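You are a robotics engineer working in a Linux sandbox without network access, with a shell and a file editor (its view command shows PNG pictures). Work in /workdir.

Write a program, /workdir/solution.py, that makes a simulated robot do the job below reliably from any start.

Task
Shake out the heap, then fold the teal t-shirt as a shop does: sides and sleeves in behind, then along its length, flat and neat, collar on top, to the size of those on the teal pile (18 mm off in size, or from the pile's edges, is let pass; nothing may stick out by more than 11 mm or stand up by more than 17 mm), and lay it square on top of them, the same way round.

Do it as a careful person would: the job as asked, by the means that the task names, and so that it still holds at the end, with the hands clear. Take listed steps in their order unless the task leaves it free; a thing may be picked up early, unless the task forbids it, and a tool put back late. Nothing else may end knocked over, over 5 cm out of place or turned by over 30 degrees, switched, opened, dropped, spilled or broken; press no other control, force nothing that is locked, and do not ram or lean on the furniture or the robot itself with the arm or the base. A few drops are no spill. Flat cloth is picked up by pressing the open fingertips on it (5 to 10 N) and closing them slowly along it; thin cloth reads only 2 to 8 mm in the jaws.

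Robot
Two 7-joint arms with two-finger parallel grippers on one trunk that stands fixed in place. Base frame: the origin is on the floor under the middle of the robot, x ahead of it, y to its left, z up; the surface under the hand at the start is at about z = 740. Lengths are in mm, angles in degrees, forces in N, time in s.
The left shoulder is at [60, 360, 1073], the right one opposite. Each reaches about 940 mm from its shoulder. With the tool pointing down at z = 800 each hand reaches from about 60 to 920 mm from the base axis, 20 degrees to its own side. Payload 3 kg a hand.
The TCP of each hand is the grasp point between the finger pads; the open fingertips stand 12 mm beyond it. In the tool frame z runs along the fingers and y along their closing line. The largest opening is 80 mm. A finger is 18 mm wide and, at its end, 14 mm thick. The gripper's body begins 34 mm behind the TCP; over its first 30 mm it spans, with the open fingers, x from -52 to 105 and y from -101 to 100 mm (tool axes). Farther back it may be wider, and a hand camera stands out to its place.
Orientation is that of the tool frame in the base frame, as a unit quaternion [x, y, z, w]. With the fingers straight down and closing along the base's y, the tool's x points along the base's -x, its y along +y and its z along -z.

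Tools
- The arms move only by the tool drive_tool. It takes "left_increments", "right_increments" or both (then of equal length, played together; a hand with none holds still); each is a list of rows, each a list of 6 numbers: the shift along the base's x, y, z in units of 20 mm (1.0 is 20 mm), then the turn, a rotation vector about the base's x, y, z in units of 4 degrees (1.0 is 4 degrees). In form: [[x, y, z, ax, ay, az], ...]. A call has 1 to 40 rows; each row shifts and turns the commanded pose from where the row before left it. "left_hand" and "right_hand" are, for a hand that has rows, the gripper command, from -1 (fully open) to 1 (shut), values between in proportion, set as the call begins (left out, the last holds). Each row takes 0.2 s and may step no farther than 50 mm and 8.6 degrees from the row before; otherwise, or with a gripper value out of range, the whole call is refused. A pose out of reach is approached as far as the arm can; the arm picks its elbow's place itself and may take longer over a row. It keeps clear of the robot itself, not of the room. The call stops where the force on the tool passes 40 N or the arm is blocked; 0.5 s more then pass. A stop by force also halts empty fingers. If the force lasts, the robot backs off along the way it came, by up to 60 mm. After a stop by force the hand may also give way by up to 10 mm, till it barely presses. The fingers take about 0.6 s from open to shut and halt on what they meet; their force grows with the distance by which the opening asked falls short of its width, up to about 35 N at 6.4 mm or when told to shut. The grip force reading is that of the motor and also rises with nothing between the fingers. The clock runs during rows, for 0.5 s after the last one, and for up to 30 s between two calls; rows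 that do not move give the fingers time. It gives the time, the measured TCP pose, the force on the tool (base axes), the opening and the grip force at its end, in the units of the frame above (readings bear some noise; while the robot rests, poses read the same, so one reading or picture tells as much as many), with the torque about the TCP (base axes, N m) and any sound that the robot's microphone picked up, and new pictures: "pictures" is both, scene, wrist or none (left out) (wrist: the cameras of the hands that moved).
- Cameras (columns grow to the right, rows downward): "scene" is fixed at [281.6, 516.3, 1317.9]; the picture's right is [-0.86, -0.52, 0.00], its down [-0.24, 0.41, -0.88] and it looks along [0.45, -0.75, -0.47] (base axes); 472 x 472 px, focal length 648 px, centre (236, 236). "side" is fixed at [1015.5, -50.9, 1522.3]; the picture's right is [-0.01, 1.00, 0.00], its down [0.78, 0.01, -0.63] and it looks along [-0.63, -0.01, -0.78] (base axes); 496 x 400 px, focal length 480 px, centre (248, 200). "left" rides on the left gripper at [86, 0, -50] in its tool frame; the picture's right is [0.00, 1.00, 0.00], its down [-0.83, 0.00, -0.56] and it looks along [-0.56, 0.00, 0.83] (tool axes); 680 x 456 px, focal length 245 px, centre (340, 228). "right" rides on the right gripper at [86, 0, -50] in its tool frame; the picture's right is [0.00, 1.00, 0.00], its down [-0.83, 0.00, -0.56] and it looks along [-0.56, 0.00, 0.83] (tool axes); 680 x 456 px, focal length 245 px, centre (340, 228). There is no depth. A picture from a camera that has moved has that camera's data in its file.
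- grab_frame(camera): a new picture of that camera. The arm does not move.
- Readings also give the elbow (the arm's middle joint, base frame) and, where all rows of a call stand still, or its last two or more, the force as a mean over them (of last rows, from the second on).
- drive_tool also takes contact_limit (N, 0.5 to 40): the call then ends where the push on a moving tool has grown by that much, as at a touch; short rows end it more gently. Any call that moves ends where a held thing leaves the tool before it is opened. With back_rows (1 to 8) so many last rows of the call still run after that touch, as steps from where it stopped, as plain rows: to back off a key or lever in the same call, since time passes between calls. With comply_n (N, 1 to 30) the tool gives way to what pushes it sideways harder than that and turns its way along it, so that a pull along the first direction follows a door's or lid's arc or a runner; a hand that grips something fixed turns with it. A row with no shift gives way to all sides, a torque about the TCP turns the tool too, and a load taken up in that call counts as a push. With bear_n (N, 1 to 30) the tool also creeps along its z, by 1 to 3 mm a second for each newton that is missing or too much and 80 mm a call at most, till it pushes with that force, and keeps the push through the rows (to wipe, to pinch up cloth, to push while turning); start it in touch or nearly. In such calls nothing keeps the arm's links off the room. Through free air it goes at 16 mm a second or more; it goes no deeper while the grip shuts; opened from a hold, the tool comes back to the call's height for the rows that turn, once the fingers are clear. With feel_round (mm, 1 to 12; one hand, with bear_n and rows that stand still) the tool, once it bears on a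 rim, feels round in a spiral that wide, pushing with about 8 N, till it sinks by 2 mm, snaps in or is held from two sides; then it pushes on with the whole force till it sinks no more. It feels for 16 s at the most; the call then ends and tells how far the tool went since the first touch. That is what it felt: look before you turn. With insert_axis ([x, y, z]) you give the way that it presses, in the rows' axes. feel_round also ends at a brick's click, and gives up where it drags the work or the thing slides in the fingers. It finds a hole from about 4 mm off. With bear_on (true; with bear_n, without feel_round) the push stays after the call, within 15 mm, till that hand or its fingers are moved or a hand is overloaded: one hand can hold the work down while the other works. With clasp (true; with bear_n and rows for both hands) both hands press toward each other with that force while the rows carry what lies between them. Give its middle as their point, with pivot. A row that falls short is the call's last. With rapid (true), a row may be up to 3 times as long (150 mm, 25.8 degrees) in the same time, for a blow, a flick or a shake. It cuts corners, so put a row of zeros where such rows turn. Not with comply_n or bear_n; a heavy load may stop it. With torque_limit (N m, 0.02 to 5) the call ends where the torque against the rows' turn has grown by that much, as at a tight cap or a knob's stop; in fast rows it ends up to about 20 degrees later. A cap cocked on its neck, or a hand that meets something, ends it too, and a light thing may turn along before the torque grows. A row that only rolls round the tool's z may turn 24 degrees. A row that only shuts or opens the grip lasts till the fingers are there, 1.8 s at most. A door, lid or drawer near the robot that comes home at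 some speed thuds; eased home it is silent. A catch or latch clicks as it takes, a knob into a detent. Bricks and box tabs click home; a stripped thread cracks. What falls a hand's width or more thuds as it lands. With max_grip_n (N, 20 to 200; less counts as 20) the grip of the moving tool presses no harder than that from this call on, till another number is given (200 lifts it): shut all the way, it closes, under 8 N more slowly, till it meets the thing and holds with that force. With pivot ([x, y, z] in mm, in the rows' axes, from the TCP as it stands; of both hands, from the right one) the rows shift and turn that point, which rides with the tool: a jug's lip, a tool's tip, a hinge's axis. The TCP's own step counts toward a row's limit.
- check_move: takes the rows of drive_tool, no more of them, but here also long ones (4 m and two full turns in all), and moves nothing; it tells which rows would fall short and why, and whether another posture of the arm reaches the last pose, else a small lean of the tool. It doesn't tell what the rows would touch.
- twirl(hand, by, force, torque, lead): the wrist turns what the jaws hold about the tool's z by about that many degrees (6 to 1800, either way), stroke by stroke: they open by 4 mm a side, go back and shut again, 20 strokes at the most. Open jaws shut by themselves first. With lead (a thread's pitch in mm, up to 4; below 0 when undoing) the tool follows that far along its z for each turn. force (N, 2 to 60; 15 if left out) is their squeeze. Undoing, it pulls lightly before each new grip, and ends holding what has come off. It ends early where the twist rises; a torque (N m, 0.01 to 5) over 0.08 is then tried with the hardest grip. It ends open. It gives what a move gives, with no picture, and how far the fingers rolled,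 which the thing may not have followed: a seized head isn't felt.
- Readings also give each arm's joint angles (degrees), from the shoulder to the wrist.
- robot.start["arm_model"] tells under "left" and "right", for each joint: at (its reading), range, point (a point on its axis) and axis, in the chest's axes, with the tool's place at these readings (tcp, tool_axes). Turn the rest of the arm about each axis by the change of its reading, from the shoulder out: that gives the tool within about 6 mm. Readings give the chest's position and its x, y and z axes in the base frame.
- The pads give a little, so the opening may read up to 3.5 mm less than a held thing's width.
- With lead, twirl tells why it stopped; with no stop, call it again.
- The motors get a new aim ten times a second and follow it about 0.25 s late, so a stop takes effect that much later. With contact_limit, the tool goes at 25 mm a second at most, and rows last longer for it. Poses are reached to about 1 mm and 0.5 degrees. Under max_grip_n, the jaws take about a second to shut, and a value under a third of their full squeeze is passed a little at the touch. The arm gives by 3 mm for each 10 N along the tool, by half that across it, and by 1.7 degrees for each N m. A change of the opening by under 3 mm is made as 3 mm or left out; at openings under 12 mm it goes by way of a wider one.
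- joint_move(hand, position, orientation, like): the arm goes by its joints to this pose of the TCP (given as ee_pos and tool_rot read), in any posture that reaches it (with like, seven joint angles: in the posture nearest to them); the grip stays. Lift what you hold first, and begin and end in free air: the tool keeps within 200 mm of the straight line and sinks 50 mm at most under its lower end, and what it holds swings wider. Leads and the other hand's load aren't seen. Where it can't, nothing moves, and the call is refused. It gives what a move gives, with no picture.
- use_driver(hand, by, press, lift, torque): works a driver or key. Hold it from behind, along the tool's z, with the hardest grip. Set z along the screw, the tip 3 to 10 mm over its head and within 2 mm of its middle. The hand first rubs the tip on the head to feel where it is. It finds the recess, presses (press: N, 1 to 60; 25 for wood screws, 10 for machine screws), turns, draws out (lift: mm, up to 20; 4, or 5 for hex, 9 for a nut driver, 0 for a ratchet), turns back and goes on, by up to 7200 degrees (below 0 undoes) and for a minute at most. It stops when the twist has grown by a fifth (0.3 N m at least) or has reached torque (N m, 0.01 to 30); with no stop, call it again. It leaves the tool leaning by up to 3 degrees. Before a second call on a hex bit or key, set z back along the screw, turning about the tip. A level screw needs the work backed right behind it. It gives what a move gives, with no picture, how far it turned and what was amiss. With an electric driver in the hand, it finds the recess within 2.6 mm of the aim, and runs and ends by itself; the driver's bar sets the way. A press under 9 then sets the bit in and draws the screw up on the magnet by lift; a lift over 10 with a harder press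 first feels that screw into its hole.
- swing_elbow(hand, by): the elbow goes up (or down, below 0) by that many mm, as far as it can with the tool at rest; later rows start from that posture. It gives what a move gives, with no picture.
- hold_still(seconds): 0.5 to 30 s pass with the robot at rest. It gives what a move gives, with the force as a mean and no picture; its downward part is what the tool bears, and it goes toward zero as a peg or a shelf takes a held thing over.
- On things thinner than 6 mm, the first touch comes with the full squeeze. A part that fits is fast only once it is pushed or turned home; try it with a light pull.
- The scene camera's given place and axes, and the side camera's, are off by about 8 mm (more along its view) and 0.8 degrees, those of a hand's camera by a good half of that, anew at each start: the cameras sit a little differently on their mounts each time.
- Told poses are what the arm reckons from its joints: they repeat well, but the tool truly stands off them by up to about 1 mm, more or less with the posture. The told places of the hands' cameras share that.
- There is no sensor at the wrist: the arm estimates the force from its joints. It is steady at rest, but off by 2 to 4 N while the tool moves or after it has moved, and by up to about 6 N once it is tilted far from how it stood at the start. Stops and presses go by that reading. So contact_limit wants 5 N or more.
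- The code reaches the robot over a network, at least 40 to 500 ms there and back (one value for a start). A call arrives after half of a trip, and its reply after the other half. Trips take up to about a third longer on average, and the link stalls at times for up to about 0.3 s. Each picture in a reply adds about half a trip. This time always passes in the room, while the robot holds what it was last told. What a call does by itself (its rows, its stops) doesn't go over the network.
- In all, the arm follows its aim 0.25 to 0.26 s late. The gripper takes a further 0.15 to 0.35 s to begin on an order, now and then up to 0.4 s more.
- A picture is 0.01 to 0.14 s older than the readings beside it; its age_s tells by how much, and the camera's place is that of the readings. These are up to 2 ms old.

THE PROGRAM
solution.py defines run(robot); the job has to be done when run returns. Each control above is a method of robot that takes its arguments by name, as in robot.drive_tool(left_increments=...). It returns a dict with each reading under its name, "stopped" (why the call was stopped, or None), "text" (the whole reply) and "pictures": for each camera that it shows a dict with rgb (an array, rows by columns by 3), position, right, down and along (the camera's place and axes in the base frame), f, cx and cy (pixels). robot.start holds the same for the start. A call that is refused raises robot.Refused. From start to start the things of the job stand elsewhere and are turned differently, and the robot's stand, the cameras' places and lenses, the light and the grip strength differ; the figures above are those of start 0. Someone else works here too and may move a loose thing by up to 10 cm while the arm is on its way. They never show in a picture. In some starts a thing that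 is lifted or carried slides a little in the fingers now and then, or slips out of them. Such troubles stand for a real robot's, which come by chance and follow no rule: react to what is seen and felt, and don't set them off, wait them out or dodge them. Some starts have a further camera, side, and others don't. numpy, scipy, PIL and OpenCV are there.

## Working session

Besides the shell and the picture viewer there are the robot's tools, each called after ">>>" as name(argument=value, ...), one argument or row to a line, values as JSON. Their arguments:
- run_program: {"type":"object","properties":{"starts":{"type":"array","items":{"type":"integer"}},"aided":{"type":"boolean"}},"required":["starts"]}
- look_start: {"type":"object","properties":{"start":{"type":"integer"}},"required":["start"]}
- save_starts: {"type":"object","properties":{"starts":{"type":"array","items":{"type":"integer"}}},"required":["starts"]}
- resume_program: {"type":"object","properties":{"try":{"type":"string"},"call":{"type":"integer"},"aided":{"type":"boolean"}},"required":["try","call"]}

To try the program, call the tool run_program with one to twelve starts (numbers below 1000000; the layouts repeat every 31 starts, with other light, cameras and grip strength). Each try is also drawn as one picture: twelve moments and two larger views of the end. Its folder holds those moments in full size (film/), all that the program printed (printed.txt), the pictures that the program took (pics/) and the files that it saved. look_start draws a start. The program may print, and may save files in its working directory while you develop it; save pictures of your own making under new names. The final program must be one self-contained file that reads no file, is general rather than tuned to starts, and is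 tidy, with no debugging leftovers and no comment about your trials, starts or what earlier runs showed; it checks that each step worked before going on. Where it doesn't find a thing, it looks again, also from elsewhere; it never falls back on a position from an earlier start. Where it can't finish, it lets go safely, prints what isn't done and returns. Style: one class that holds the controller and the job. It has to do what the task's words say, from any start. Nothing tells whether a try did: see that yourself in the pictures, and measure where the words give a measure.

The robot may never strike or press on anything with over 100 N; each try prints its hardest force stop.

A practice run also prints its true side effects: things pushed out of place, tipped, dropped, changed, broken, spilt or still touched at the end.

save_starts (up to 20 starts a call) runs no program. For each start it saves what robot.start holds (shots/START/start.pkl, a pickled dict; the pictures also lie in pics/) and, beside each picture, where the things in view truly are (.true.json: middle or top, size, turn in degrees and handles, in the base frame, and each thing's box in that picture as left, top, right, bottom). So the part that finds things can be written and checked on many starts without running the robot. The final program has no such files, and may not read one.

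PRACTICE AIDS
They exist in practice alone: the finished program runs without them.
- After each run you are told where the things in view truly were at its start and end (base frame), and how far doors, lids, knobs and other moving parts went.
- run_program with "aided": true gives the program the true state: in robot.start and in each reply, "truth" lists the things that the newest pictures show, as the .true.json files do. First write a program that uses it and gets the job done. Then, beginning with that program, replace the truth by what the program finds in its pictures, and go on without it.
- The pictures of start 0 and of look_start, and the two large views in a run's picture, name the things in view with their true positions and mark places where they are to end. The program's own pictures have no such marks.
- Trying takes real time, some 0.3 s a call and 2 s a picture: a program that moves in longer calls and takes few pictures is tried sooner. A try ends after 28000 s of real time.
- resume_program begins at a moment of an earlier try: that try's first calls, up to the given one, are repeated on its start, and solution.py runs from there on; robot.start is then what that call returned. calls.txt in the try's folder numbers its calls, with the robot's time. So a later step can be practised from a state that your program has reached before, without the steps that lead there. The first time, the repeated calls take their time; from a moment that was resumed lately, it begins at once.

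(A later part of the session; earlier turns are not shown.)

```bash
mkdir -p /workdir/dev; cd /workdir; cat > solution.py <<'E'
import numpy as np, time, os, sys, pickle
from scipy.spatial.transform import Rotation as R
DOWN=R.from_quat([0,1,0,0])
def ori(yaw=0,pitch=0,roll=0):
    return R.from_euler('z',yaw,degrees=True)*R.from_euler('y',pitch,degrees=True)*R.from_euler('x',roll,degrees=True)*DOWN
class C:
    def __init__(s,robot):
        s.r=robot; s.last=robot.start
    def pose(s,h): return np.array(s.last[h+'_ee_pos'],float),R.from_quat(s.last[h+'_tool_rot'])
    def move(s,step=45,n=None,grip={},extra=0,opts={},**tg):
        d={}
        N=1
        for h,(p,q) in tg.items():
            p0,q0=s.pose(h)
            dp=np.array(p,float)-p0 if p is not None else np.zeros(3)
            dr=np.degrees((q*q0.inv()).as_rotvec()) if q is not None else np.zeros(3)
            d[h]=(dp,dr)
            N=max(N,int(np.ceil(np.linalg.norm(dp)/step)),int(np.ceil(np.linalg.norm(dr)/8)))
        if n: N=max(N,n)
        kw={h+'_increments':[list(np.r_[dp/20/N,dr/4/N])]*N+[[0]*6]*extra for h,(dp,dr) in d.items()}
        for h,g in grip.items(): kw[h+'_hand']=g
        t=time.time()
        s.last=s.r.drive_tool(**kw,**opts)
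        print('rows',N,'real',round(time.time()-t,1),s.last['text'].replace('\n',' | '))
        if 'truth' in s.last: print(s.last['truth'])
        return s.last
def run(robot):
    print(os.getcwd(),os.listdir('.'),[a for a in dir(robot) if not a.startswith('_')])
    c=C(robot)
    c.move(left=([600,250,1350],ori(0,25)),right=([600,-250,1350],ori(0,25)),opts=dict(pictures='both'))
    c.move(left=([666,7,900],ori(0)),right=([500,-450,1100],ori(0)),opts=dict(pictures='wrist'))
    c.move(left=([666,7,790],ori(0)),opts=dict(pictures='wrist'))
    c.move(left=(None,None),n=4,grip=dict(left=1),opts=dict(pictures='wrist'))
    c.move(left=([600,150,1400],ori(0)),right=([550,-300,1100],ori(90,-40)),opts=dict(pictures='both'))
E
```

```text
(no output)
```

>>> run_program(
  starts=[0],
  aided=true,
)

```text
start 0: the program ran to its end; ended at 18 s after 5 calls; force stops 0; side effects: class shirt is still touched; picture: runs/002_start0/film.png
truly, at the start (base frame, mm): teal t-shirt middle [666.0, 7.0, 770.0], its own corners (two of the hem, then the upper outer ends) [[593.0, 38.0, 742.0], [651.0, -20.0, 745.0], [642.0, -76.0, 741.0], [625.0, 103.0, 741.0]], the middle of its top edge [761.0, -32.0, 749.0], 18% lying open; folded teal t-shirt middle [652.0, -269.0, 771.0], turned -82.0 degrees; folded teal t-shirt middle [664.0, -259.0, 750.0], turned -85.0 degrees
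truly, at the end (base frame, mm): teal t-shirt middle [597.0, 149.0, 1272.0], its own corners (two of the hem, then the upper outer ends) [[516.0, 121.0, 1243.0], [578.0, 126.0, 1296.0], [637.0, 80.0, 1216.0], [526.0, 183.0, 1041.0]], the middle of its top edge [691.0, 94.0, 1190.0], 12% lying open; folded teal t-shirt middle [652.0, -269.0, 771.0], turned -82.0 degrees; folded teal t-shirt middle [664.0, -259.0, 750.0], turned -85.0 degrees
9.1] | left joints allow a turn about the tool's z of: [270.0, -110.0] | chest position: [0.2, 0.1, 1073.0] | chest axes: [[1.0, 0.0, 0.0], [0.0, 1.0, 0.0], [0.0, 0.0, 1.0]]
[{'name': 'teal t-shirt', 'centre': [667.0, 8.0, 764.0], 'corners': [[589.0, 115.0, 755.0], [640.0, -96.0, 747.0], [773.0, -47.0, 746.0], [682.0, 106.0, 749.0]], 'top_z': 815.0, 'own_corners': [[592.0, 39.0, 742.0], [650.0, -20.0, 743.0], [642.0, -76.0, 741.0], [625.0, 103.0, 741.0]], 'lies_open': 0.17, 'neck': [761.0, -34.0, 749.0]}, {'name': 'folded teal t-shirt', 'centre': [664.0, -259.0, 750.0], 'size': [215.0, 244.0, 21.0], 'yaw': -85.0, 'tilt': 0, 'foot_top_z': [738.0, 762.0]}, {'name': 'folded teal t-shirt', 'centre': [652.0, -269.0, 771.0], 'size': [215.0, 244.0, 21.0], 'yaw': -82.0, 'tilt': 0, 'foot_top_z': [761.0, 781.0]}]
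rows 15 real 26.6 time_s: 17.5 | left_ee_pos: [599.5, 148.8, 1390.7] | left_tool_rot: [-0.001, 1.0, 0.0, -0.002] | left_contact_force: [-0.4, 1.9, -1.3] | left_moment: [-0.09, -0.02, 0.03] | left_width: 10.8 | left_grasp_force: 32.8 | left_joint angles: [18.9, 28.7, 6.1, 26.6, -3.5, 125.0, 22.4] | left_elbow: [268.9, 279.0, 1311.2] | left hand out of reach, approached as far as the arm can: row 15 (row 15: the arm is stretched; short by 10.0 mm and 0.0 degrees) | right_ee_pos: [549.4, -299.6, 1100.1] | right_tool_rot: [-0.664, 0.665, 0.24, 0.244] | right_contact_force: [-1.2, 1.5, 1.9] | right_moment: [-0.53, 0.01, -0.04] | right_width: 79.9 | right_grasp_force: 0.0 | right_joint angles: [18.1, -9.2, -23.2, 128.0, 39.2, 69.4, -112.0] | right_elbow: [93.2, -383.0, 1397.0] | left joints allow a turn about the tool's z of: [230.0, -100.0] | right joints allow a turn about the tool's z of: [230.0, -100.0] | chest position: [0.1, -0.0, 1073.0] | chest axes: [[1.0, 0.0, 0.0001], [0.0, 1.0, 0.0001], [-0.0001, -0.0001, 1.0]]
[{'name': 'teal t-shirt', 'centre': [596.0, 149.0, 1272.0], 'corners': [[480.0, 185.0, 1140.0], [516.0, 96.0, 1289.0], [704.0, 104.0, 1185.0], [634.0, 206.0, 1334.0]], 'top_z': 1416.0, 'own_corners': [[515.0, 120.0, 1243.0], [577.0, 126.0, 1297.0], [636.0, 81.0, 1217.0], [523.0, 182.0, 1042.0]], 'lies_open': 0.11, 'neck': [690.0, 94.0, 1190.0]}, {'name': 'folded teal t-shirt', 'centre': [652.0, -269.0, 771.0], 'size': [215.0, 244.0, 21.0], 'yaw': -82.0, 'tilt': 0, 'foot_top_z': [761.0, 781.0]}, {'name': 'folded teal t-shirt', 'centre': [664.0, -259.0, 750.0], 'size': [215.0, 244.0, 21.0], 'yaw': -85.0, 'tilt': 0, 'foot_top_z': [738.0, 762.0]}]
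```

```bash
cd /workdir; ls -R runs/002_start0; cut -c1-330 runs/002_start0/printed.txt; cat runs/002_start0/calls.txt | cut -c1-300
```

```text
runs/002_start0:
calls.txt
film
film.png
pics
printed.txt
solution.py

runs/002_start0/film:
00_0s.png
01_0s.png
02_3s.png
03_3s.png
04_3s.png
05_9s.png
06_9s.png
07_17s.png
08_17s.png
09_17s.png
10_18s.png
11_18s.png

runs/002_start0/pics:
000_left.json
000_left.png
000_right.json
000_right.png
000_scene.json
000_scene.png
000_side.json
000_side.png
001_left.json
001_left.png
001_right.json
001_right.png
001_scene.json
001_scene.png
002_left.json
002_left.png
002_right.json
002_right.png
003_left.json
003_left.png
005_left.json
005_left.png
006_left.json
006_left.png
006_right.json
006_right.png
006_scene.json
006_scene.png
/workdir/runs/002_start0 ['.link', 'solution.py', 'printed.txt', 'pics'] ['Refused', 'start']
rows 7 real 4.5 time_s: 2.9 | left_ee_pos: [605.5, 240.9, 1311.7] | left_tool_rot: [0.0, 0.982, -0.002, -0.187] | left_contact_force: [1.4, 1.5, 0.6] | left_moment: [-0.09, 0.24, 0.21] | left_width: 79.9 | left_grasp_force: 0.0 | left_joint angles: [8.5, 33.8, 4.2, 29.6, 3.6, 137.7, 14.7] | left_elbow: [300.9, 317.9, 1289.9] | l
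[{'name': 'teal t-shirt', 'centre': [666.0, 7.0, 770.0], 'corners': [[588.0, 115.0, 755.0], [641.0, -96.0, 753.0], [773.0, -46.0, 746.0], [681.0, 106.0, 749.0]], 'top_z': 828.0, 'own_corners': [[593.0, 38.0, 742.0], [651.0, -20.0, 745.0], [642.0, -76.0, 741.0], [625.0, 103.0, 741.0]], 'lies_open': 0.18, 'neck': [761.0, -32.0, 74
rows 11 real 4.3 time_s: 7.2 | left_ee_pos: [666.3, 8.2, 901.2] | left_tool_rot: [0.0, 1.0, 0.003, -0.001] | left_contact_force: [0.1, 0.2, 1.4] | left_moment: [0.01, 0.12, 0.06] | left_width: 79.9 | left_grasp_force: 0.1 | left_joint angles: [24.6, 37.6, 6.8, 89.6, -5.4, 53.3, 33.2] | left_elbow: [289.9, 244.1, 1272.9] | right_
[{'name': 'teal t-shirt', 'centre': [666.0, 7.0, 770.0], 'corners': [[588.0, 115.0, 755.0], [641.0, -96.0, 753.0], [773.0, -46.0, 746.0], [681.0, 106.0, 749.0]], 'top_z': 828.0, 'own_corners': [[593.0, 38.0, 742.0], [651.0, -20.0, 745.0], [642.0, -76.0, 741.0], [625.0, 103.0, 741.0]], 'lies_open': 0.18, 'neck': [761.0, -32.0, 74
rows 3 real 8.6 time_s: 9.4 | left_ee_pos: [665.2, 5.4, 790.2] | left_tool_rot: [0.0, 1.0, -0.002, 0.002] | left_contact_force: [1.0, 3.4, 2.5] | left_moment: [-0.11, 0.31, 0.11] | left_width: 79.9 | left_grasp_force: 0.0 | left_joint angles: [25.4, 48.5, 5.8, 88.8, -6.3, 42.8, 33.8] | left_elbow: [319.0, 228.0, 1221.1] | right_
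[{'name': 'teal t-shirt', 'centre': [667.0, 6.0, 764.0], 'corners': [[589.0, 115.0, 756.0], [640.0, -96.0, 753.0], [773.0, -47.0, 746.0], [681.0, 106.0, 749.0]], 'top_z': 803.0, 'own_corners': [[593.0, 38.0, 742.0], [650.0, -21.0, 743.0], [642.0, -76.0, 741.0], [625.0, 103.0, 741.0]], 'lies_open': 0.18, 'neck': [761.0, -33.0, 75
rows 4 real 26.0 time_s: 13.4 | left_ee_pos: [665.4, 6.3, 789.7] | left_tool_rot: [0.0, 1.0, -0.003, 0.002] | left_contact_force: [1.5, 0.7, 1.3] | left_mean force: [1.63, 1.13, 1.19] | left_moment: [-0.12, 0.23, 0.1] | left_width: 10.8 | left_grasp_force: 33.2 | left_joint angles: [25.3, 48.4, 5.8, 89.0, -6.2, 42.6, 33.8] | lef
[{'name': 'teal t-shirt', 'centre': [667.0, 8.0, 764.0], 'corners': [[589.0, 115.0, 755.0], [640.0, -96.0, 747.0], [773.0, -47.0, 746.0], [682.0, 106.0, 749.0]], 'top_z': 815.0, 'own_corners': [[592.0, 39.0, 742.0], [650.0, -20.0, 743.0], [642.0, -76.0, 741.0], [625.0, 103.0, 741.0]], 'lies_open': 0.17, 'neck': [761.0, -34.0, 74
rows 15 real 26.6 time_s: 17.5 | left_ee_pos: [599.5, 148.8, 1390.7] | left_tool_rot: [-0.001, 1.0, 0.0, -0.002] | left_contact_force: [-0.4, 1.9, -1.3] | left_moment: [-0.09, -0.02, 0.03] | left_width: 10.8 | left_grasp_force: 32.8 | left_joint angles: [18.9, 28.7, 6.1, 26.6, -3.5, 125.0, 22.4] | left_elbow: [268.9, 279.0, 1311
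[{'name': 'teal t-shirt', 'centre': [596.0, 149.0, 1272.0], 'corners': [[480.0, 185.0, 1140.0], [516.0, 96.0, 1289.0], [704.0, 104.0, 1185.0], [634.0, 206.0, 1334.0]], 'top_z': 1416.0, 'own_corners': [[515.0, 120.0, 1243.0], [577.0, 126.0, 1297.0], [636.0, 81.0, 1217.0], [523.0, 182.0, 1042.0]], 'lies_open': 0.11, 'neck': [690.0
1 2.9 s drive_tool
2 7.2 s drive_tool
3 9.4 s drive_tool
4 13.4 s drive_tool
5 17.5 s drive_tool
```

View /workdir/runs/002_start0/film.png

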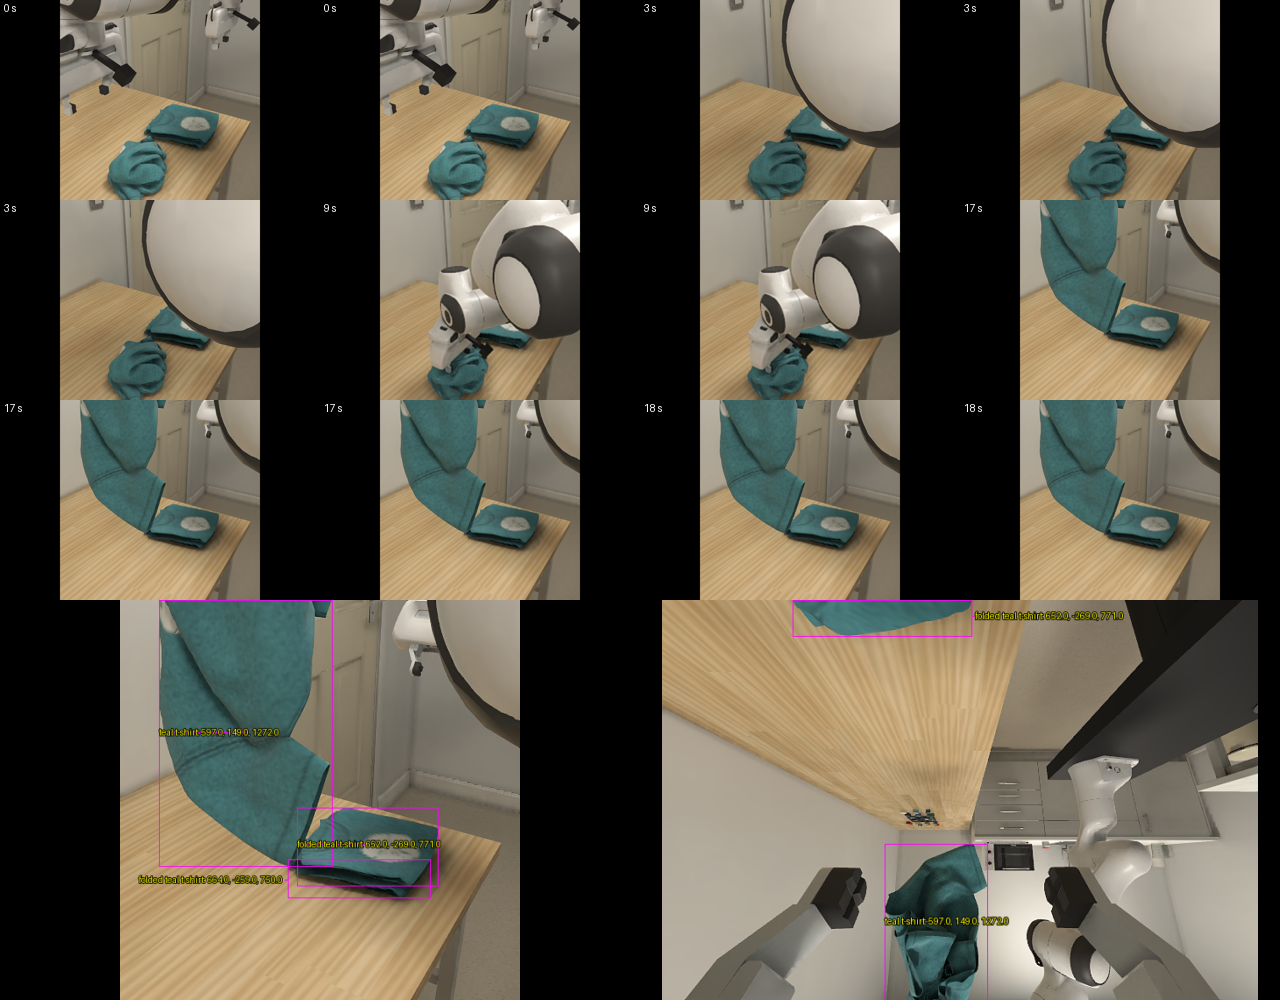

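```bash
cd /workdir; which gcc cc g++ clang tcc rustc go as ld; python3 -c "
import pkgutil; print(sorted(m.name for m in pkgutil.iter_modules() if 'site-packages' in str(m.module_finder)))"; cat > dev/mont.py <<'E'
import sys
from PIL import Image, ImageDraw
def mont(files,out,cols=2,w=None):
    ims=[Image.open(f).convert('RGB') for f in files]
    if w: ims=[i.resize((w,int(i.height*w/i.width))) for i in ims]
    W=max(i.width for i in ims);H=max(i.height for i in ims)
    M=Image.new('RGB',(W*cols,H*((len(ims)+cols-1)//cols)))
    for k,(i,f) in enumerate(zip(ims,files)):
        ImageDraw.Draw(i).text((3,3),'/'.join(f.split('/')[-3:]).replace('pics/',''),fill=(255,255,0))
        M.paste(i,((k%cols)*W,(k//cols)*H))
    M.save(out)
if __name__=='__main__':
    mont(sys.argv[3:],'/tmp/m.png',int(sys.argv[1]),int(sys.argv[2]) or None)
E
python3 dev/mont.py 2 0 runs/002_start0/pics/00{1_left,1_right,2_left,6_right}.png; cat runs/002_start0/printed.txt | grep -o "left hand out.*degrees)"; lscpu | head -20
```

```text
['OpenGL', 'PIL', 'absl', 'etils', 'fsspec', 'glfw', 'importlib_resources', 'mujoco', 'numpy', 'scipy', 'typing_extensions', 'zipp']
left hand out of reach, approached as far as the arm can: row 7 (row 7: the arm is stretched; short by 39.0 mm and 3.0 degrees) | right_ee_pos: [595.3, -257.8, 1320.9] | right_tool_rot: [0.002, 0.981, -0.001, -0.195] | right_contact_force: [1.3, 2.1, -0.9] | right_moment: [-0.31, 0.34, 0.15] | right_width: 79.9 | right_grasp_force: 0.1 | right_joint angles: [6.0, 31.5, 6.7, 32.1, 1.7, 138.6, 13.8] | right_elbow: [291.9, -326.1, 1299.9] | right hand out of reach, approached as far as the arm can: row 7 (row 7: the arm is stretched; short by 30.0 mm and 3.0 degrees)
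left hand out of reach, approached as far as the arm can: row 15 (row 15: the arm is stretched; short by 10.0 mm and 0.0 degrees)which: no gcc in (/usr/local/sbin:/usr/local/bin:/usr/sbin:/usr/bin:/sbin:/bin)
which: no cc in (/usr/local/sbin:/usr/local/bin:/usr/sbin:/usr/bin:/sbin:/bin)
which: no g++ in (/usr/local/sbin:/usr/local/bin:/usr/sbin:/usr/bin:/sbin:/bin)
which: no clang in (/usr/local/sbin:/usr/local/bin:/usr/sbin:/usr/bin:/sbin:/bin)
which: no tcc in (/usr/local/sbin:/usr/local/bin:/usr/sbin:/usr/bin:/sbin:/bin)
which: no rustc in (/usr/local/sbin:/usr/local/bin:/usr/sbin:/usr/bin:/sbin:/bin)
which: no go in (/usr/local/sbin:/usr/local/bin:/usr/sbin:/usr/bin:/sbin:/bin)
which: no as in (/usr/local/sbin:/usr/local/bin:/usr/sbin:/usr/bin:/sbin:/bin)
which: no ld in (/usr/local/sbin:/usr/local/bin:/usr/sbin:/usr/bin:/sbin:/bin)
bash: lscpu: command not found
```

View /tmp/m.png

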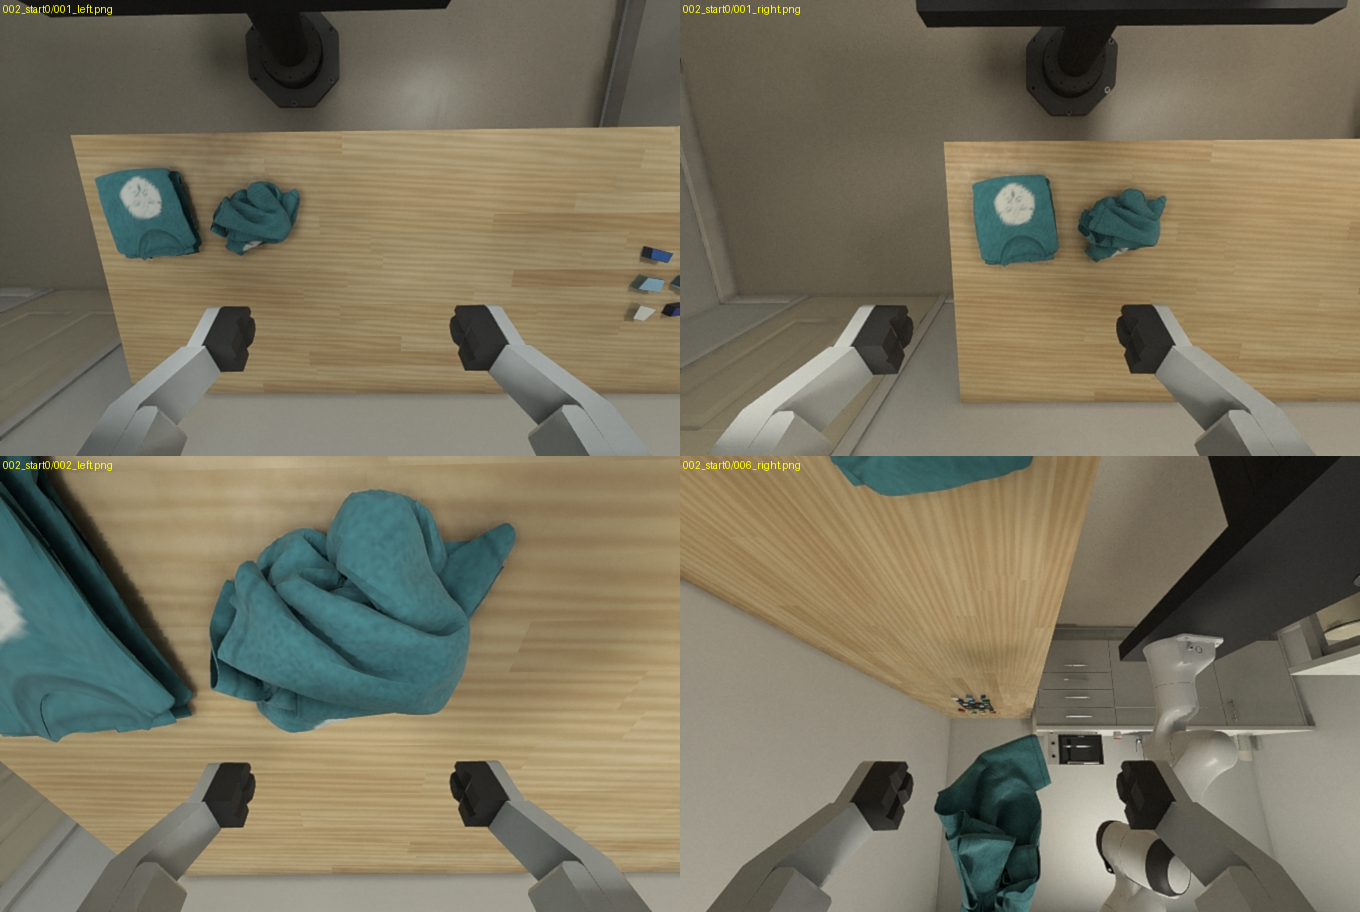

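```bash
cd /workdir; cat > dev/kin.py <<'E'
import numpy as np,pickle
from scipy.spatial.transform import Rotation as R
from scipy.optimize import least_squares
S=pickle.load(open('/workdir/shots/0/start.pkl','rb'))
DOWN=R.from_quat([0,1,0,0])
def ori(yaw=0,pitch=0,roll=0):
    return R.from_euler('z',yaw,degrees=True)*R.from_euler('y',pitch,degrees=True)*R.from_euler('x',roll,degrees=True)*DOWN
def fk(h,q):
    m=S['arm_model'][h]
    Rm=np.eye(3);t=np.zeros(3)
    for a,p,q0,qi in zip(m['axis'],m['point'],m['at'],q):
        a=np.array(a);p=np.array(p)
        r=R.from_rotvec(a/np.linalg.norm(a)*np.radians(qi-q0)).as_matrix()
        t=t+Rm@(p-r@p);Rm=Rm@r
    return Rm@np.array(m['tcp'])+t+[0,0,1073],Rm@np.array(m['tool_axes']).T
def ik(h,p,rot,q0=None):
    m=S['arm_model'][h];rg=np.array(m['range'],float);rg[3,0]=27
    q0=np.array(m['at']) if q0 is None else q0
    def f(q):
        a,b=fk(h,q)
        return np.r_[a-p,np.degrees(R.from_matrix(b@rot.as_matrix().T).as_rotvec())*5,0.002*(q-q0)]
    r=least_squares(f,np.clip(q0,rg[:,0]+1,rg[:,1]-1),bounds=(rg[:,0],rg[:,1]),max_nfev=40)
    return r.x,np.linalg.norm(r.fun[:6])
if __name__=='__main__':
    for z in (752,850,1000,1200,1300,1400,1500,1600):
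        out=[]
        for pitch in (0,-20,-35,-50,-70,-90):
            lo,hi=300,1100
            for _ in range(7):
                mid=(lo+hi)/2
                if ik('left',[60+mid,360,z],ori(0,pitch))[1]<1.5: lo=mid
                else: hi=mid
            out.append(round(lo))
        print(z,out)
E
time python3 dev/kin.py
cat > dev/top.py <<'E'
import numpy as np,cv2,json
def load(f):
    c=json.load(open(f.replace('.png','.json')));c['rgb']=cv2.imread(f)[:,:,::-1].copy();return c
def proj(c,P):
    d=np.asarray(P,float)-c['position'];z=d@c['along']
    return np.stack([c['cx']+c['f']*(d@c['right'])/z,c['cy']+c['f']*(d@c['down'])/z],-1),z
def top(c,z=740,x=(200,1200),y=(-600,1000),s=2):
    # rows: x from far to near ; cols: y from left to right (as the robot sees it)
    X,Y=np.meshgrid(np.arange(x[1],x[0],-s),np.arange(y[1],y[0],-s),indexing='ij')
    uv,d=proj(c,np.stack([X,Y,np.full(X.shape,z)],-1))
    uv[d<=0]=-10
    return cv2.remap(c['rgb'],uv[...,0].astype('f4')-.5,uv[...,1].astype('f4')-.5,cv2.INTER_CUBIC)
def grid(im,x,y,s):
    im=im.copy()
    for v in range(int(np.ceil(x[0]/100))*100,x[1],100):
        r=int((x[1]-v)/s);im[r:r+1,::4]=(255,0,0);cv2.putText(im,str(v),(2,r-2),0,.35,(255,255,0),1)
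    for v in range(int(np.ceil(y[0]/100))*100,y[1],100):
        r=int((y[1]-v)/s);im[::4,r:r+1]=(255,0,0);cv2.putText(im,str(v),(r+2,10),0,.35,(255,255,0),1)
    return im
E
python3 - <<'E'
import sys; sys.path.insert(0,'/workdir/dev')
from top import *
ims=[]
for i in range(20):
    a=np.zeros((250,300,3),np.uint8)
    for n in ['scene','side','left','right']:
        t=top(load(f'/workdir/shots/{i}/pics/000_{n}.png'),x=(200,1200),y=(-600,600),s=4)
        r,g,b=[t[...,k].astype(int) for k in range(3)]
        m=((r>b*1.35)&(r>90))|(g>r*1.3)
        a[m]=t[m]
    ims.append(grid(a,(200,1200),(-600,600),4))
cv2.imwrite('/tmp/m.png',np.vstack([np.hstack(ims[k*5:k*5+5]) for k in range(4)])[:,:,::-1])
E
```

```text
752 [800, 856, 881, 300, 300, 300]
850 [806, 869, 900, 912, 300, 300]
1000 [794, 869, 906, 931, 300, 300]
1200 [725, 812, 862, 906, 931, 444]
1300 [662, 756, 819, 869, 912, 406]
1400 [569, 681, 756, 819, 869, 881]
1500 [431, 562, 656, 738, 812, 838]
1600 [300, 356, 506, 625, 725, 775]
real	0m11.763s
user	0m11.825s
sys	0m0.056s
```

View /tmp/m.png

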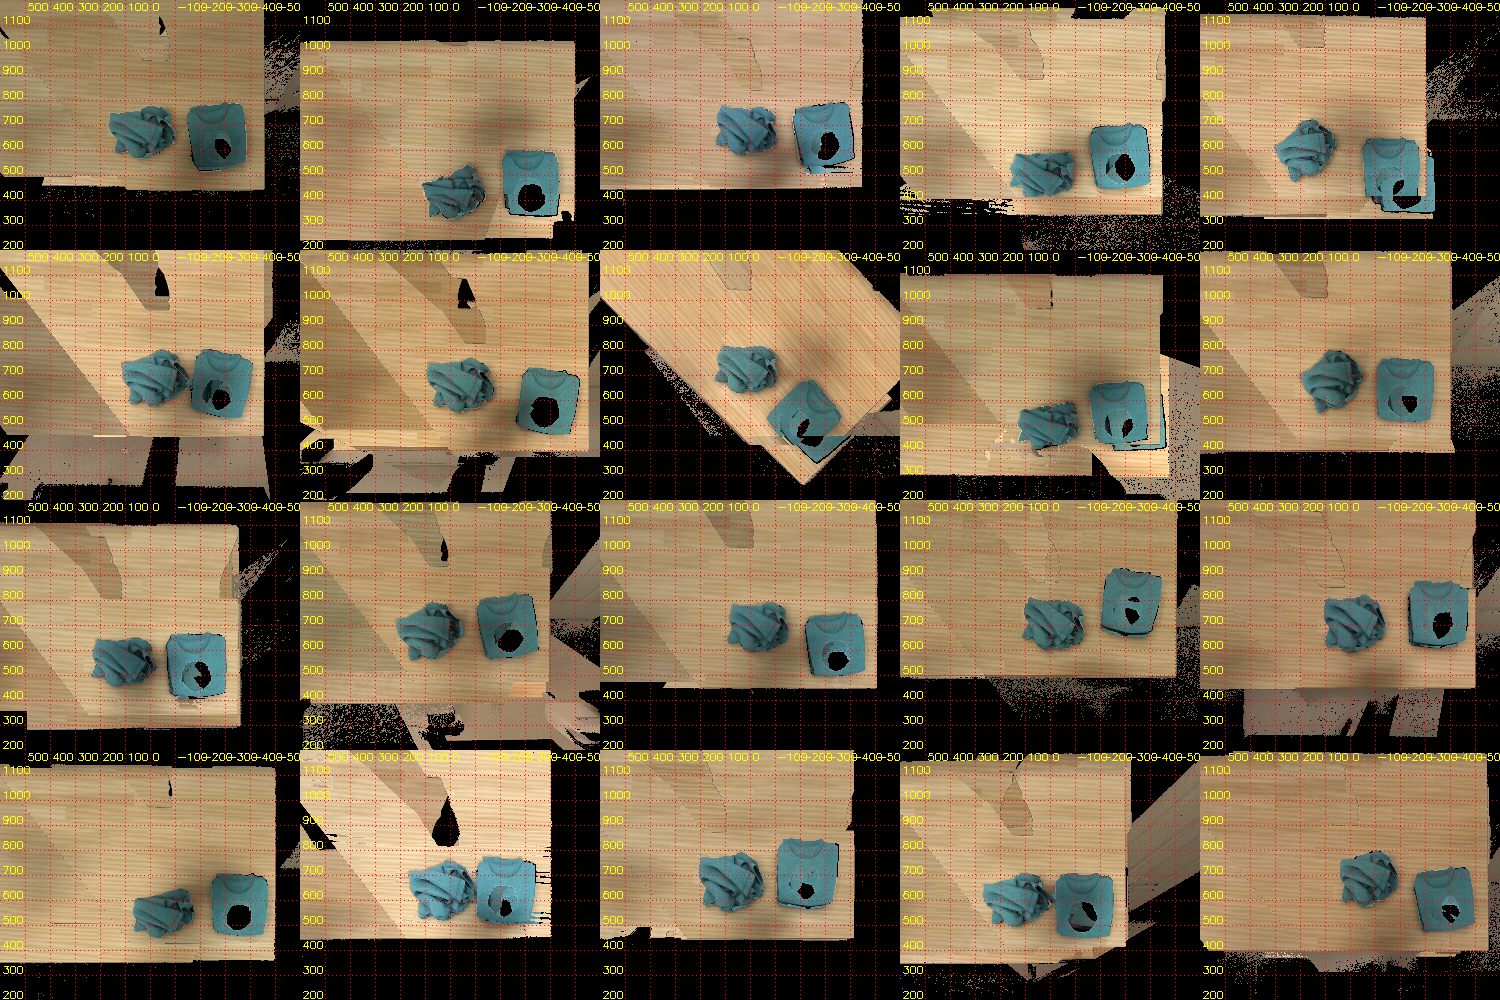

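```bash
cd /workdir; cat > dev/lib.py <<'E'
import numpy as np, time, os, cv2
from scipy.spatial.transform import Rotation as R
DOWN=R.from_quat([0,1,0,0])
SH={'left':np.array([60,360.]),'right':np.array([60,-360.])}
def ori(yaw=0,pitch=0,roll=0):
    return R.from_euler('z',yaw,degrees=True)*R.from_euler('y',pitch,degrees=True)*R.from_euler('x',roll,degrees=True)*DOWN
def lean(h,p,deg,yaw=0):
    d=np.array(p[:2])-SH[h];d=d/np.linalg.norm(d)
    return R.from_rotvec(np.radians(deg)*np.array([d[1],-d[0],0]))*ori(yaw)
def teal(rgb):
    r,g,b=[rgb[...,k].astype('f4') for k in range(3)]
    return ((g+b)/2>r*1.22+4)&(g>r*1.15)
def proj(c,P):
    d=np.asarray(P,float)-c['position'];z=d@c['along']
    return np.stack([c['cx']+c['f']*(d@c['right'])/z,c['cy']+c['f']*(d@c['down'])/z],-1),z
class C:
    def __init__(s,robot):
        s.r=robot; s.last=robot.start; s.n=0
        if 'truth' in s.last: s.truth=s.last['truth']
    def pose(s,h): return np.array(s.last[h+'_ee_pos'],float),R.from_quat(s.last[h+'_tool_rot'])
    def shirt(s): return [t for t in s.truth if t['name']=='teal t-shirt'][0]
    def call(s,tag='',**kw):
        t=time.time();t0=s.last['time_s']
        s.last=L=s.r.drive_tool(**kw); s.n+=1
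        hs=[h for h in ('left','right') if h+'_increments' in kw]
        print(f"#{s.n} {tag} rows {len(kw[hs[0]+'_increments'])} t={L['time_s']} dt={L['time_s']-t0:.1f} real {time.time()-t:.1f}",*[f"{h[0]}:{L[h+'_ee_pos']} F{L[h+'_contact_force']} w{L[h+'_width']}" for h in hs],L['stopped'] or '',flush=True)
        for l in L['text'].split('\n'):
            if not any(l.startswith(a) for a in ('time_s','left_','right_','chest','left joints','right joints')): print('     !',l)
        if L.get('truth'):
            s.truth=L['truth']
            for t in s.truth:
                if t['name']=='teal t-shirt': print('      T',{k:v for k,v in t.items() if k not in('name','corners')})
        return L
    def path(s,tag='',step=48,turn=8.2,grip={},extra=0,opts={},**tg):
        """each hand: list of (p,q) waypoints, same count"""
        cur={h:s.pose(h) for h in tg}; rows={h:[] for h in tg}
        K=len(next(iter(tg.values())))
        for k in range(K):
            st=step[k] if isinstance(step,(list,tuple)) else step
            d={};N=1
            for h in tg:
                p,q=tg[h][k];p0,q0=cur[h]
                p=p0 if p is None else np.array(p,float);q=q0 if q is None else q
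                d[h]=(p-p0,np.degrees((q*q0.inv()).as_rotvec()));cur[h]=(p,q)
                N=max(N,int(np.ceil(np.linalg.norm(d[h][0])/st)),int(np.ceil(np.linalg.norm(d[h][1])/turn)))
            for h in tg: rows[h]+=[list(np.r_[d[h][0]/20/N,d[h][1]/4/N])]*N
        for h in tg: rows[h]+=[[0]*6]*extra
        n=len(rows[h])
        for i in range(0,n,40):
            kw={h+'_increments':rows[h][i:i+40] for h in tg}
            for h,g in grip.items(): kw[h+'_hand']=g
            o=dict(opts)
            if i+40<n: o.pop('pictures',None)
            s.call(tag,**kw,**o)
        return s.last
    def move(s,tag='',**k):
        for h in ('left','right'):
            if h in k: k[h]=[k[h]]
        return s.path(tag,**k)
    def grip(s,n=1,opts={},**g):
        return s.call('grip',**{h+'_increments':[[0]*6]*n for h in g},**{h+'_hand':v for h,v in g.items()},**opts)
E
cat > solution.py <<'E'
import sys; sys.path.insert(0,'/workdir/dev')
from lib import *
def run(robot):
    c=C(robot); k=int(os.getcwd().split('start')[-1])
    print(time.strftime('%X'))
    m=np.array(c.shirt()['centre'])
    c.path('over',left=[([m[0],m[1],900],ori(0))],right=[([500,-350,1100],ori(0))])
    c.move('down',left=([m[0],m[1],795 if k!=2 else 775],None),step=40)
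    c.grip(left=1)
    c.path('lift',left=[([m[0],m[1]+30,1000],None),([600,300,1350],ori(0,-10))])
    sh=[[0,0,-4,0,0,0],[0,0,4,0,0,0]]*3 if k!=1 else [[0,4,0,0,0,0],[0,-4,0,0,0,0]]*3
    c.call('shake',left_increments=sh,rapid=True,pictures='both')
    c.path('lay',left=[([620,150,1150],ori(0)),([620,600,850],ori(0))],right=[([550,-150,1100],ori(45,10)),([520,0,1150],ori(45,15))],opts=dict(pictures='both'))
    print(time.strftime('%X'))
E
```

```text
(no output)
```

>>> run_program(
  starts=[0,1,2],
  aided=true,
)

```text
start 0: the program ran to its end; ended at 19 s after 6 calls; force stops 0; side effects: class shirt is still touched; picture: runs/003_start0/film.png
truly, at the start (base frame, mm): teal t-shirt middle [666.0, 7.0, 770.0], its own corners (two of the hem, then the upper outer ends) [[593.0, 38.0, 742.0], [651.0, -20.0, 745.0], [642.0, -76.0, 741.0], [625.0, 103.0, 741.0]], the middle of its top edge [761.0, -32.0, 749.0], 18% lying open; folded teal t-shirt middle [652.0, -269.0, 771.0], turned -82.0 degrees; folded teal t-shirt middle [664.0, -259.0, 750.0], turned -85.0 degrees
truly, at the end (base frame, mm): teal t-shirt middle [616.0, 516.0, 774.0], its own corners (two of the hem, then the upper outer ends) [[504.0, 519.0, 745.0], [595.0, 557.0, 769.0], [654.0, 447.0, 764.0], [472.0, 346.0, 741.0]], the middle of its top edge [736.0, 378.0, 754.0], 35% lying open
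00:06:17
#1 over rows 6 t=1.8 dt=1.8 real 1.5 l:[665.8, 7.1, 900.0] F[1.1, 1.2, 1.1] w79.9 r:[499.1, -350.0, 1099.6] F[-0.1, -1.6, -0.4] w79.9 
      T {'centre': [666.0, 7.0, 770.0], 'top_z': 828.0, 'own_corners': [[593.0, 38.0, 742.0], [651.0, -20.0, 745.0], [642.0, -76.0, 741.0], [625.0, 103.0, 741.0]], 'lies_open': 0.18, 'neck': [761.0, -32.0, 749.0]}
#2 down rows 3 t=3.3 dt=1.5 real 4.5 l:[666.1, 6.7, 795.0] F[1.2, 0.8, 0.4] w79.9 
      T {'centre': [667.0, 7.0, 765.0], 'top_z': 805.0, 'own_corners': [[593.0, 38.0, 742.0], [650.0, -21.0, 743.0], [642.0, -76.0, 741.0], [625.0, 103.0, 741.0]], 'lies_open': 0.18, 'neck': [761.0, -33.0, 749.0]}
#3 grip rows 1 t=7.5 dt=4.2 real 28.2 l:[666.2, 6.9, 795.1] F[-0.8, 1.4, 1.4] w10.8 
      T {'centre': [667.0, 9.0, 766.0], 'top_z': 820.0, 'own_corners': [[592.0, 38.0, 742.0], [650.0, -20.0, 744.0], [642.0, -76.0, 741.0], [625.0, 103.0, 741.0]], 'lies_open': 0.17, 'neck': [761.0, -33.0, 749.0]}
#4 lift rows 15 t=11.9 dt=4.4 real 28.6 l:[600.7, 299.7, 1350.0] F[-0.2, 1.2, -0.1] w10.5 
      T {'centre': [604.0, 305.0, 1230.0], 'top_z': 1376.0, 'own_corners': [[519.0, 286.0, 1191.0], [591.0, 284.0, 1255.0], [625.0, 233.0, 1182.0], [536.0, 353.0, 1001.0]], 'lies_open': 0.12, 'neck': [713.0, 261.0, 1152.0]}
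#5 shake rows 6 t=13.8 dt=1.9 real 14.5 l:[601.7, 299.4, 1350.3] F[1.8, 2.0, -1.9] w10.5 
      T {'centre': [605.0, 306.0, 1207.0], 'top_z': 1376.0, 'own_corners': [[521.0, 271.0, 1187.0], [595.0, 289.0, 1253.0], [601.0, 263.0, 1164.0], [527.0, 347.0, 994.0]], 'lies_open': 0.09, 'neck': [646.0, 266.0, 1057.0]}
#6 lay rows 18 t=18.3 dt=4.5 real 30.2 l:[619.2, 600.4, 849.5] F[-0.2, -0.8, 1.3] w10.5 r:[519.8, -1.4, 1152.4] F[-0.8, -1.1, 0.6] w79.9 
      T {'centre': [616.0, 515.0, 774.0], 'top_z': 874.0, 'own_corners': [[504.0, 519.0, 745.0], [595.0, 556.0, 770.0], [654.0, 447.0, 764.0], [472.0, 346.0, 741.0]], 'lies_open': 0.35, 'neck': [736.0, 378.0, 754.0]}
00:08:04

start 1: the program ran to its end; ended at 18 s after 6 calls; force stops 0; side effects: class shirt is still touched; picture: runs/003_start1/film.png
truly, at the start (base frame, mm): teal t-shirt middle [431.0, -31.0, 770.0], its own corners (two of the hem, then the upper outer ends) [[354.0, -8.0, 742.0], [419.0, -59.0, 745.0], [416.0, -116.0, 741.0], [379.0, 60.0, 741.0]], the middle of its top edge [529.0, -60.0, 749.0], 18% lying open; folded teal t-shirt middle [476.0, -321.0, 771.0], turned -90.0 degrees; folded teal t-shirt middle [485.0, -317.0, 750.0], turned -92.0 degrees
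truly, at the end (base frame, mm): teal t-shirt middle [612.0, 534.0, 780.0], its own corners (two of the hem, then the upper outer ends) [[547.0, 478.0, 747.0], [600.0, 551.0, 762.0], [693.0, 470.0, 754.0], [509.0, 338.0, 747.0]], the middle of its top edge [715.0, 462.0, 759.0], 29% lying open
00:06:18
#1 over rows 6 t=1.8 dt=1.8 real 1.7 l:[430.3, -30.6, 899.3] F[-1.1, 0.8, -0.6] w80.0 r:[500.2, -349.4, 1099.8] F[-1.3, -1.4, 1.5] w80.0 
      T {'centre': [431.0, -31.0, 770.0], 'top_z': 828.0, 'own_corners': [[354.0, -8.0, 742.0], [419.0, -59.0, 745.0], [416.0, -116.0, 741.0], [379.0, 60.0, 741.0]], 'lies_open': 0.18, 'neck': [529.0, -60.0, 749.0]}
#2 down rows 3 t=3.1 dt=1.3 real 4.0 l:[431.3, -31.4, 795.6] F[-1.3, 0.7, 1.8] w80.0 
      T {'centre': [432.0, -30.0, 765.0], 'top_z': 806.0, 'own_corners': [[354.0, -8.0, 742.0], [419.0, -60.0, 743.0], [416.0, -116.0, 741.0], [380.0, 60.0, 741.0]], 'lies_open': 0.18, 'neck': [529.0, -60.0, 749.0]}
#3 grip rows 1 t=7.1 dt=4.0 real 28.1 l:[431.1, -31.7, 795.8] F[-0.6, 0.4, 1.9] w11.5 
      T {'centre': [432.0, -29.0, 766.0], 'top_z': 817.0, 'own_corners': [[354.0, -8.0, 742.0], [418.0, -60.0, 744.0], [416.0, -116.0, 741.0], [379.0, 60.0, 741.0]], 'lies_open': 0.17, 'neck': [530.0, -60.0, 749.0]}
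#4 lift rows 16 t=11.0 dt=3.9 real 28.6 l:[600.7, 300.4, 1349.6] F[-0.8, 1.1, -0.5] w11.3 
      T {'centre': [611.0, 309.0, 1237.0], 'top_z': 1375.0, 'own_corners': [[529.0, 262.0, 1186.0], [600.0, 287.0, 1243.0], [646.0, 243.0, 1191.0], [557.0, 366.0, 1010.0]], 'lies_open': 0.14, 'neck': [720.0, 263.0, 1167.0]}
#5 shake rows 6 t=13.0 dt=2.0 real 18.2 l:[600.4, 300.7, 1349.3] F[-1.6, 0.3, -1.4] w11.0 
      T {'centre': [602.0, 300.0, 1232.0], 'top_z': 1375.0, 'own_corners': [[556.0, 232.0, 1182.0], [593.0, 286.0, 1242.0], [688.0, 241.0, 1196.0], [517.0, 307.0, 1001.0]], 'lies_open': 0.1, 'neck': [676.0, 252.0, 1151.0]}
#6 lay rows 18 t=17.6 dt=4.6 real 31.1 l:[620.5, 599.4, 850.4] F[-2.2, -0.4, 0.5] w11.0 r:[518.7, 0.4, 1149.9] F[0.3, -1.5, 0.6] w80.0 
      T {'centre': [612.0, 534.0, 780.0], 'top_z': 872.0, 'own_corners': [[546.0, 477.0, 747.0], [600.0, 551.0, 762.0], [693.0, 470.0, 753.0], [509.0, 338.0, 747.0]], 'lies_open': 0.29, 'neck': [715.0, 462.0, 759.0]}
00:08:10

start 2: the program ran to its end; ended at 17 s after 6 calls; force stops 0; side effects: class shirt is still touched; picture: runs/003_start2/film.png
truly, at the start (base frame, mm): teal t-shirt middle [666.0, 5.0, 770.0], its own corners (two of the hem, then the upper outer ends) [[601.0, 53.0, 742.0], [645.0, -17.0, 745.0], [622.0, -70.0, 741.0], [648.0, 109.0, 741.0]], the middle of its top edge [748.0, -54.0, 749.0], 18% lying open; folded teal t-shirt middle [648.0, -283.0, 771.0], turned -81.0 degrees; folded teal t-shirt middle [660.0, -271.0, 750.0], turned -83.0 degrees
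truly, at the end (base frame, mm): teal t-shirt middle [613.0, 566.0, 795.0], its own corners (two of the hem, then the upper outer ends) [[527.0, 530.0, 742.0], [586.0, 550.0, 783.0], [650.0, 467.0, 761.0], [571.0, 426.0, 747.0]], the middle of its top edge [666.0, 481.0, 743.0], 17% lying open
00:06:17
#1 over rows 6 t=2.0 dt=2.0 real 1.0 l:[665.4, 3.8, 899.3] F[-0.3, 1.0, -0.2] w79.9 r:[499.7, -350.7, 1100.8] F[1.1, 1.4, -0.4] w79.9 
      T {'centre': [666.0, 5.0, 770.0], 'top_z': 828.0, 'own_corners': [[601.0, 53.0, 742.0], [645.0, -17.0, 745.0], [622.0, -70.0, 741.0], [648.0, 109.0, 741.0]], 'lies_open': 0.18, 'neck': [748.0, -54.0, 749.0]}
#2 down rows 4 t=3.4 dt=1.4 real 5.0 l:[666.8, 5.0, 777.1] F[-0.5, 0.2, 3.0] w79.9 
      T {'centre': [665.0, 6.0, 761.0], 'top_z': 802.0, 'own_corners': [[601.0, 53.0, 742.0], [644.0, -18.0, 743.0], [623.0, -69.0, 741.0], [648.0, 109.0, 741.0]], 'lies_open': 0.18, 'neck': [749.0, -56.0, 751.0]}
#3 grip rows 1 t=6.7 dt=3.3 real 31.4 l:[666.8, 5.5, 776.4] F[-0.4, 0.6, 2.1] w14.4 
      T {'centre': [665.0, 6.0, 762.0], 'top_z': 808.0, 'own_corners': [[600.0, 55.0, 742.0], [639.0, -14.0, 743.0], [621.0, -67.0, 741.0], [653.0, 107.0, 741.0]], 'lies_open': 0.17, 'neck': [748.0, -62.0, 751.0]}
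#4 lift rows 15 t=10.4 dt=3.7 real 35.2 l:[599.8, 301.3, 1348.4] F[-0.1, 0.1, -1.0] w14.2 
      T {'centre': [605.0, 300.0, 1279.0], 'top_z': 1385.0, 'own_corners': [[532.0, 298.0, 1203.0], [577.0, 280.0, 1257.0], [616.0, 225.0, 1205.0], [604.0, 351.0, 1103.0]], 'lies_open': 0.13, 'neck': [679.0, 255.0, 1198.0]}
#5 shake rows 6 t=12.2 dt=1.8 real 16.0 l:[599.6, 300.2, 1349.3] F[-0.7, 1.1, -0.9] w14.2 
      T {'centre': [603.0, 297.0, 1276.0], 'top_z': 1386.0, 'own_corners': [[529.0, 290.0, 1199.0], [577.0, 274.0, 1259.0], [619.0, 231.0, 1196.0], [587.0, 314.0, 1097.0]], 'lies_open': 0.11, 'neck': [667.0, 257.0, 1192.0]}
#6 lay rows 18 t=16.8 dt=4.6 real 39.2 l:[619.3, 600.8, 849.8] F[-0.3, 0.3, -1.0] w14.2 r:[520.2, -0.4, 1150.9] F[0.8, 0.2, 0.7] w79.9 
      T {'centre': [613.0, 566.0, 795.0], 'top_z': 881.0, 'own_corners': [[527.0, 530.0, 742.0], [586.0, 551.0, 783.0], [650.0, 467.0, 761.0], [571.0, 426.0, 747.0]], 'lies_open': 0.17, 'neck': [666.0, 481.0, 743.0]}
00:08:25
```

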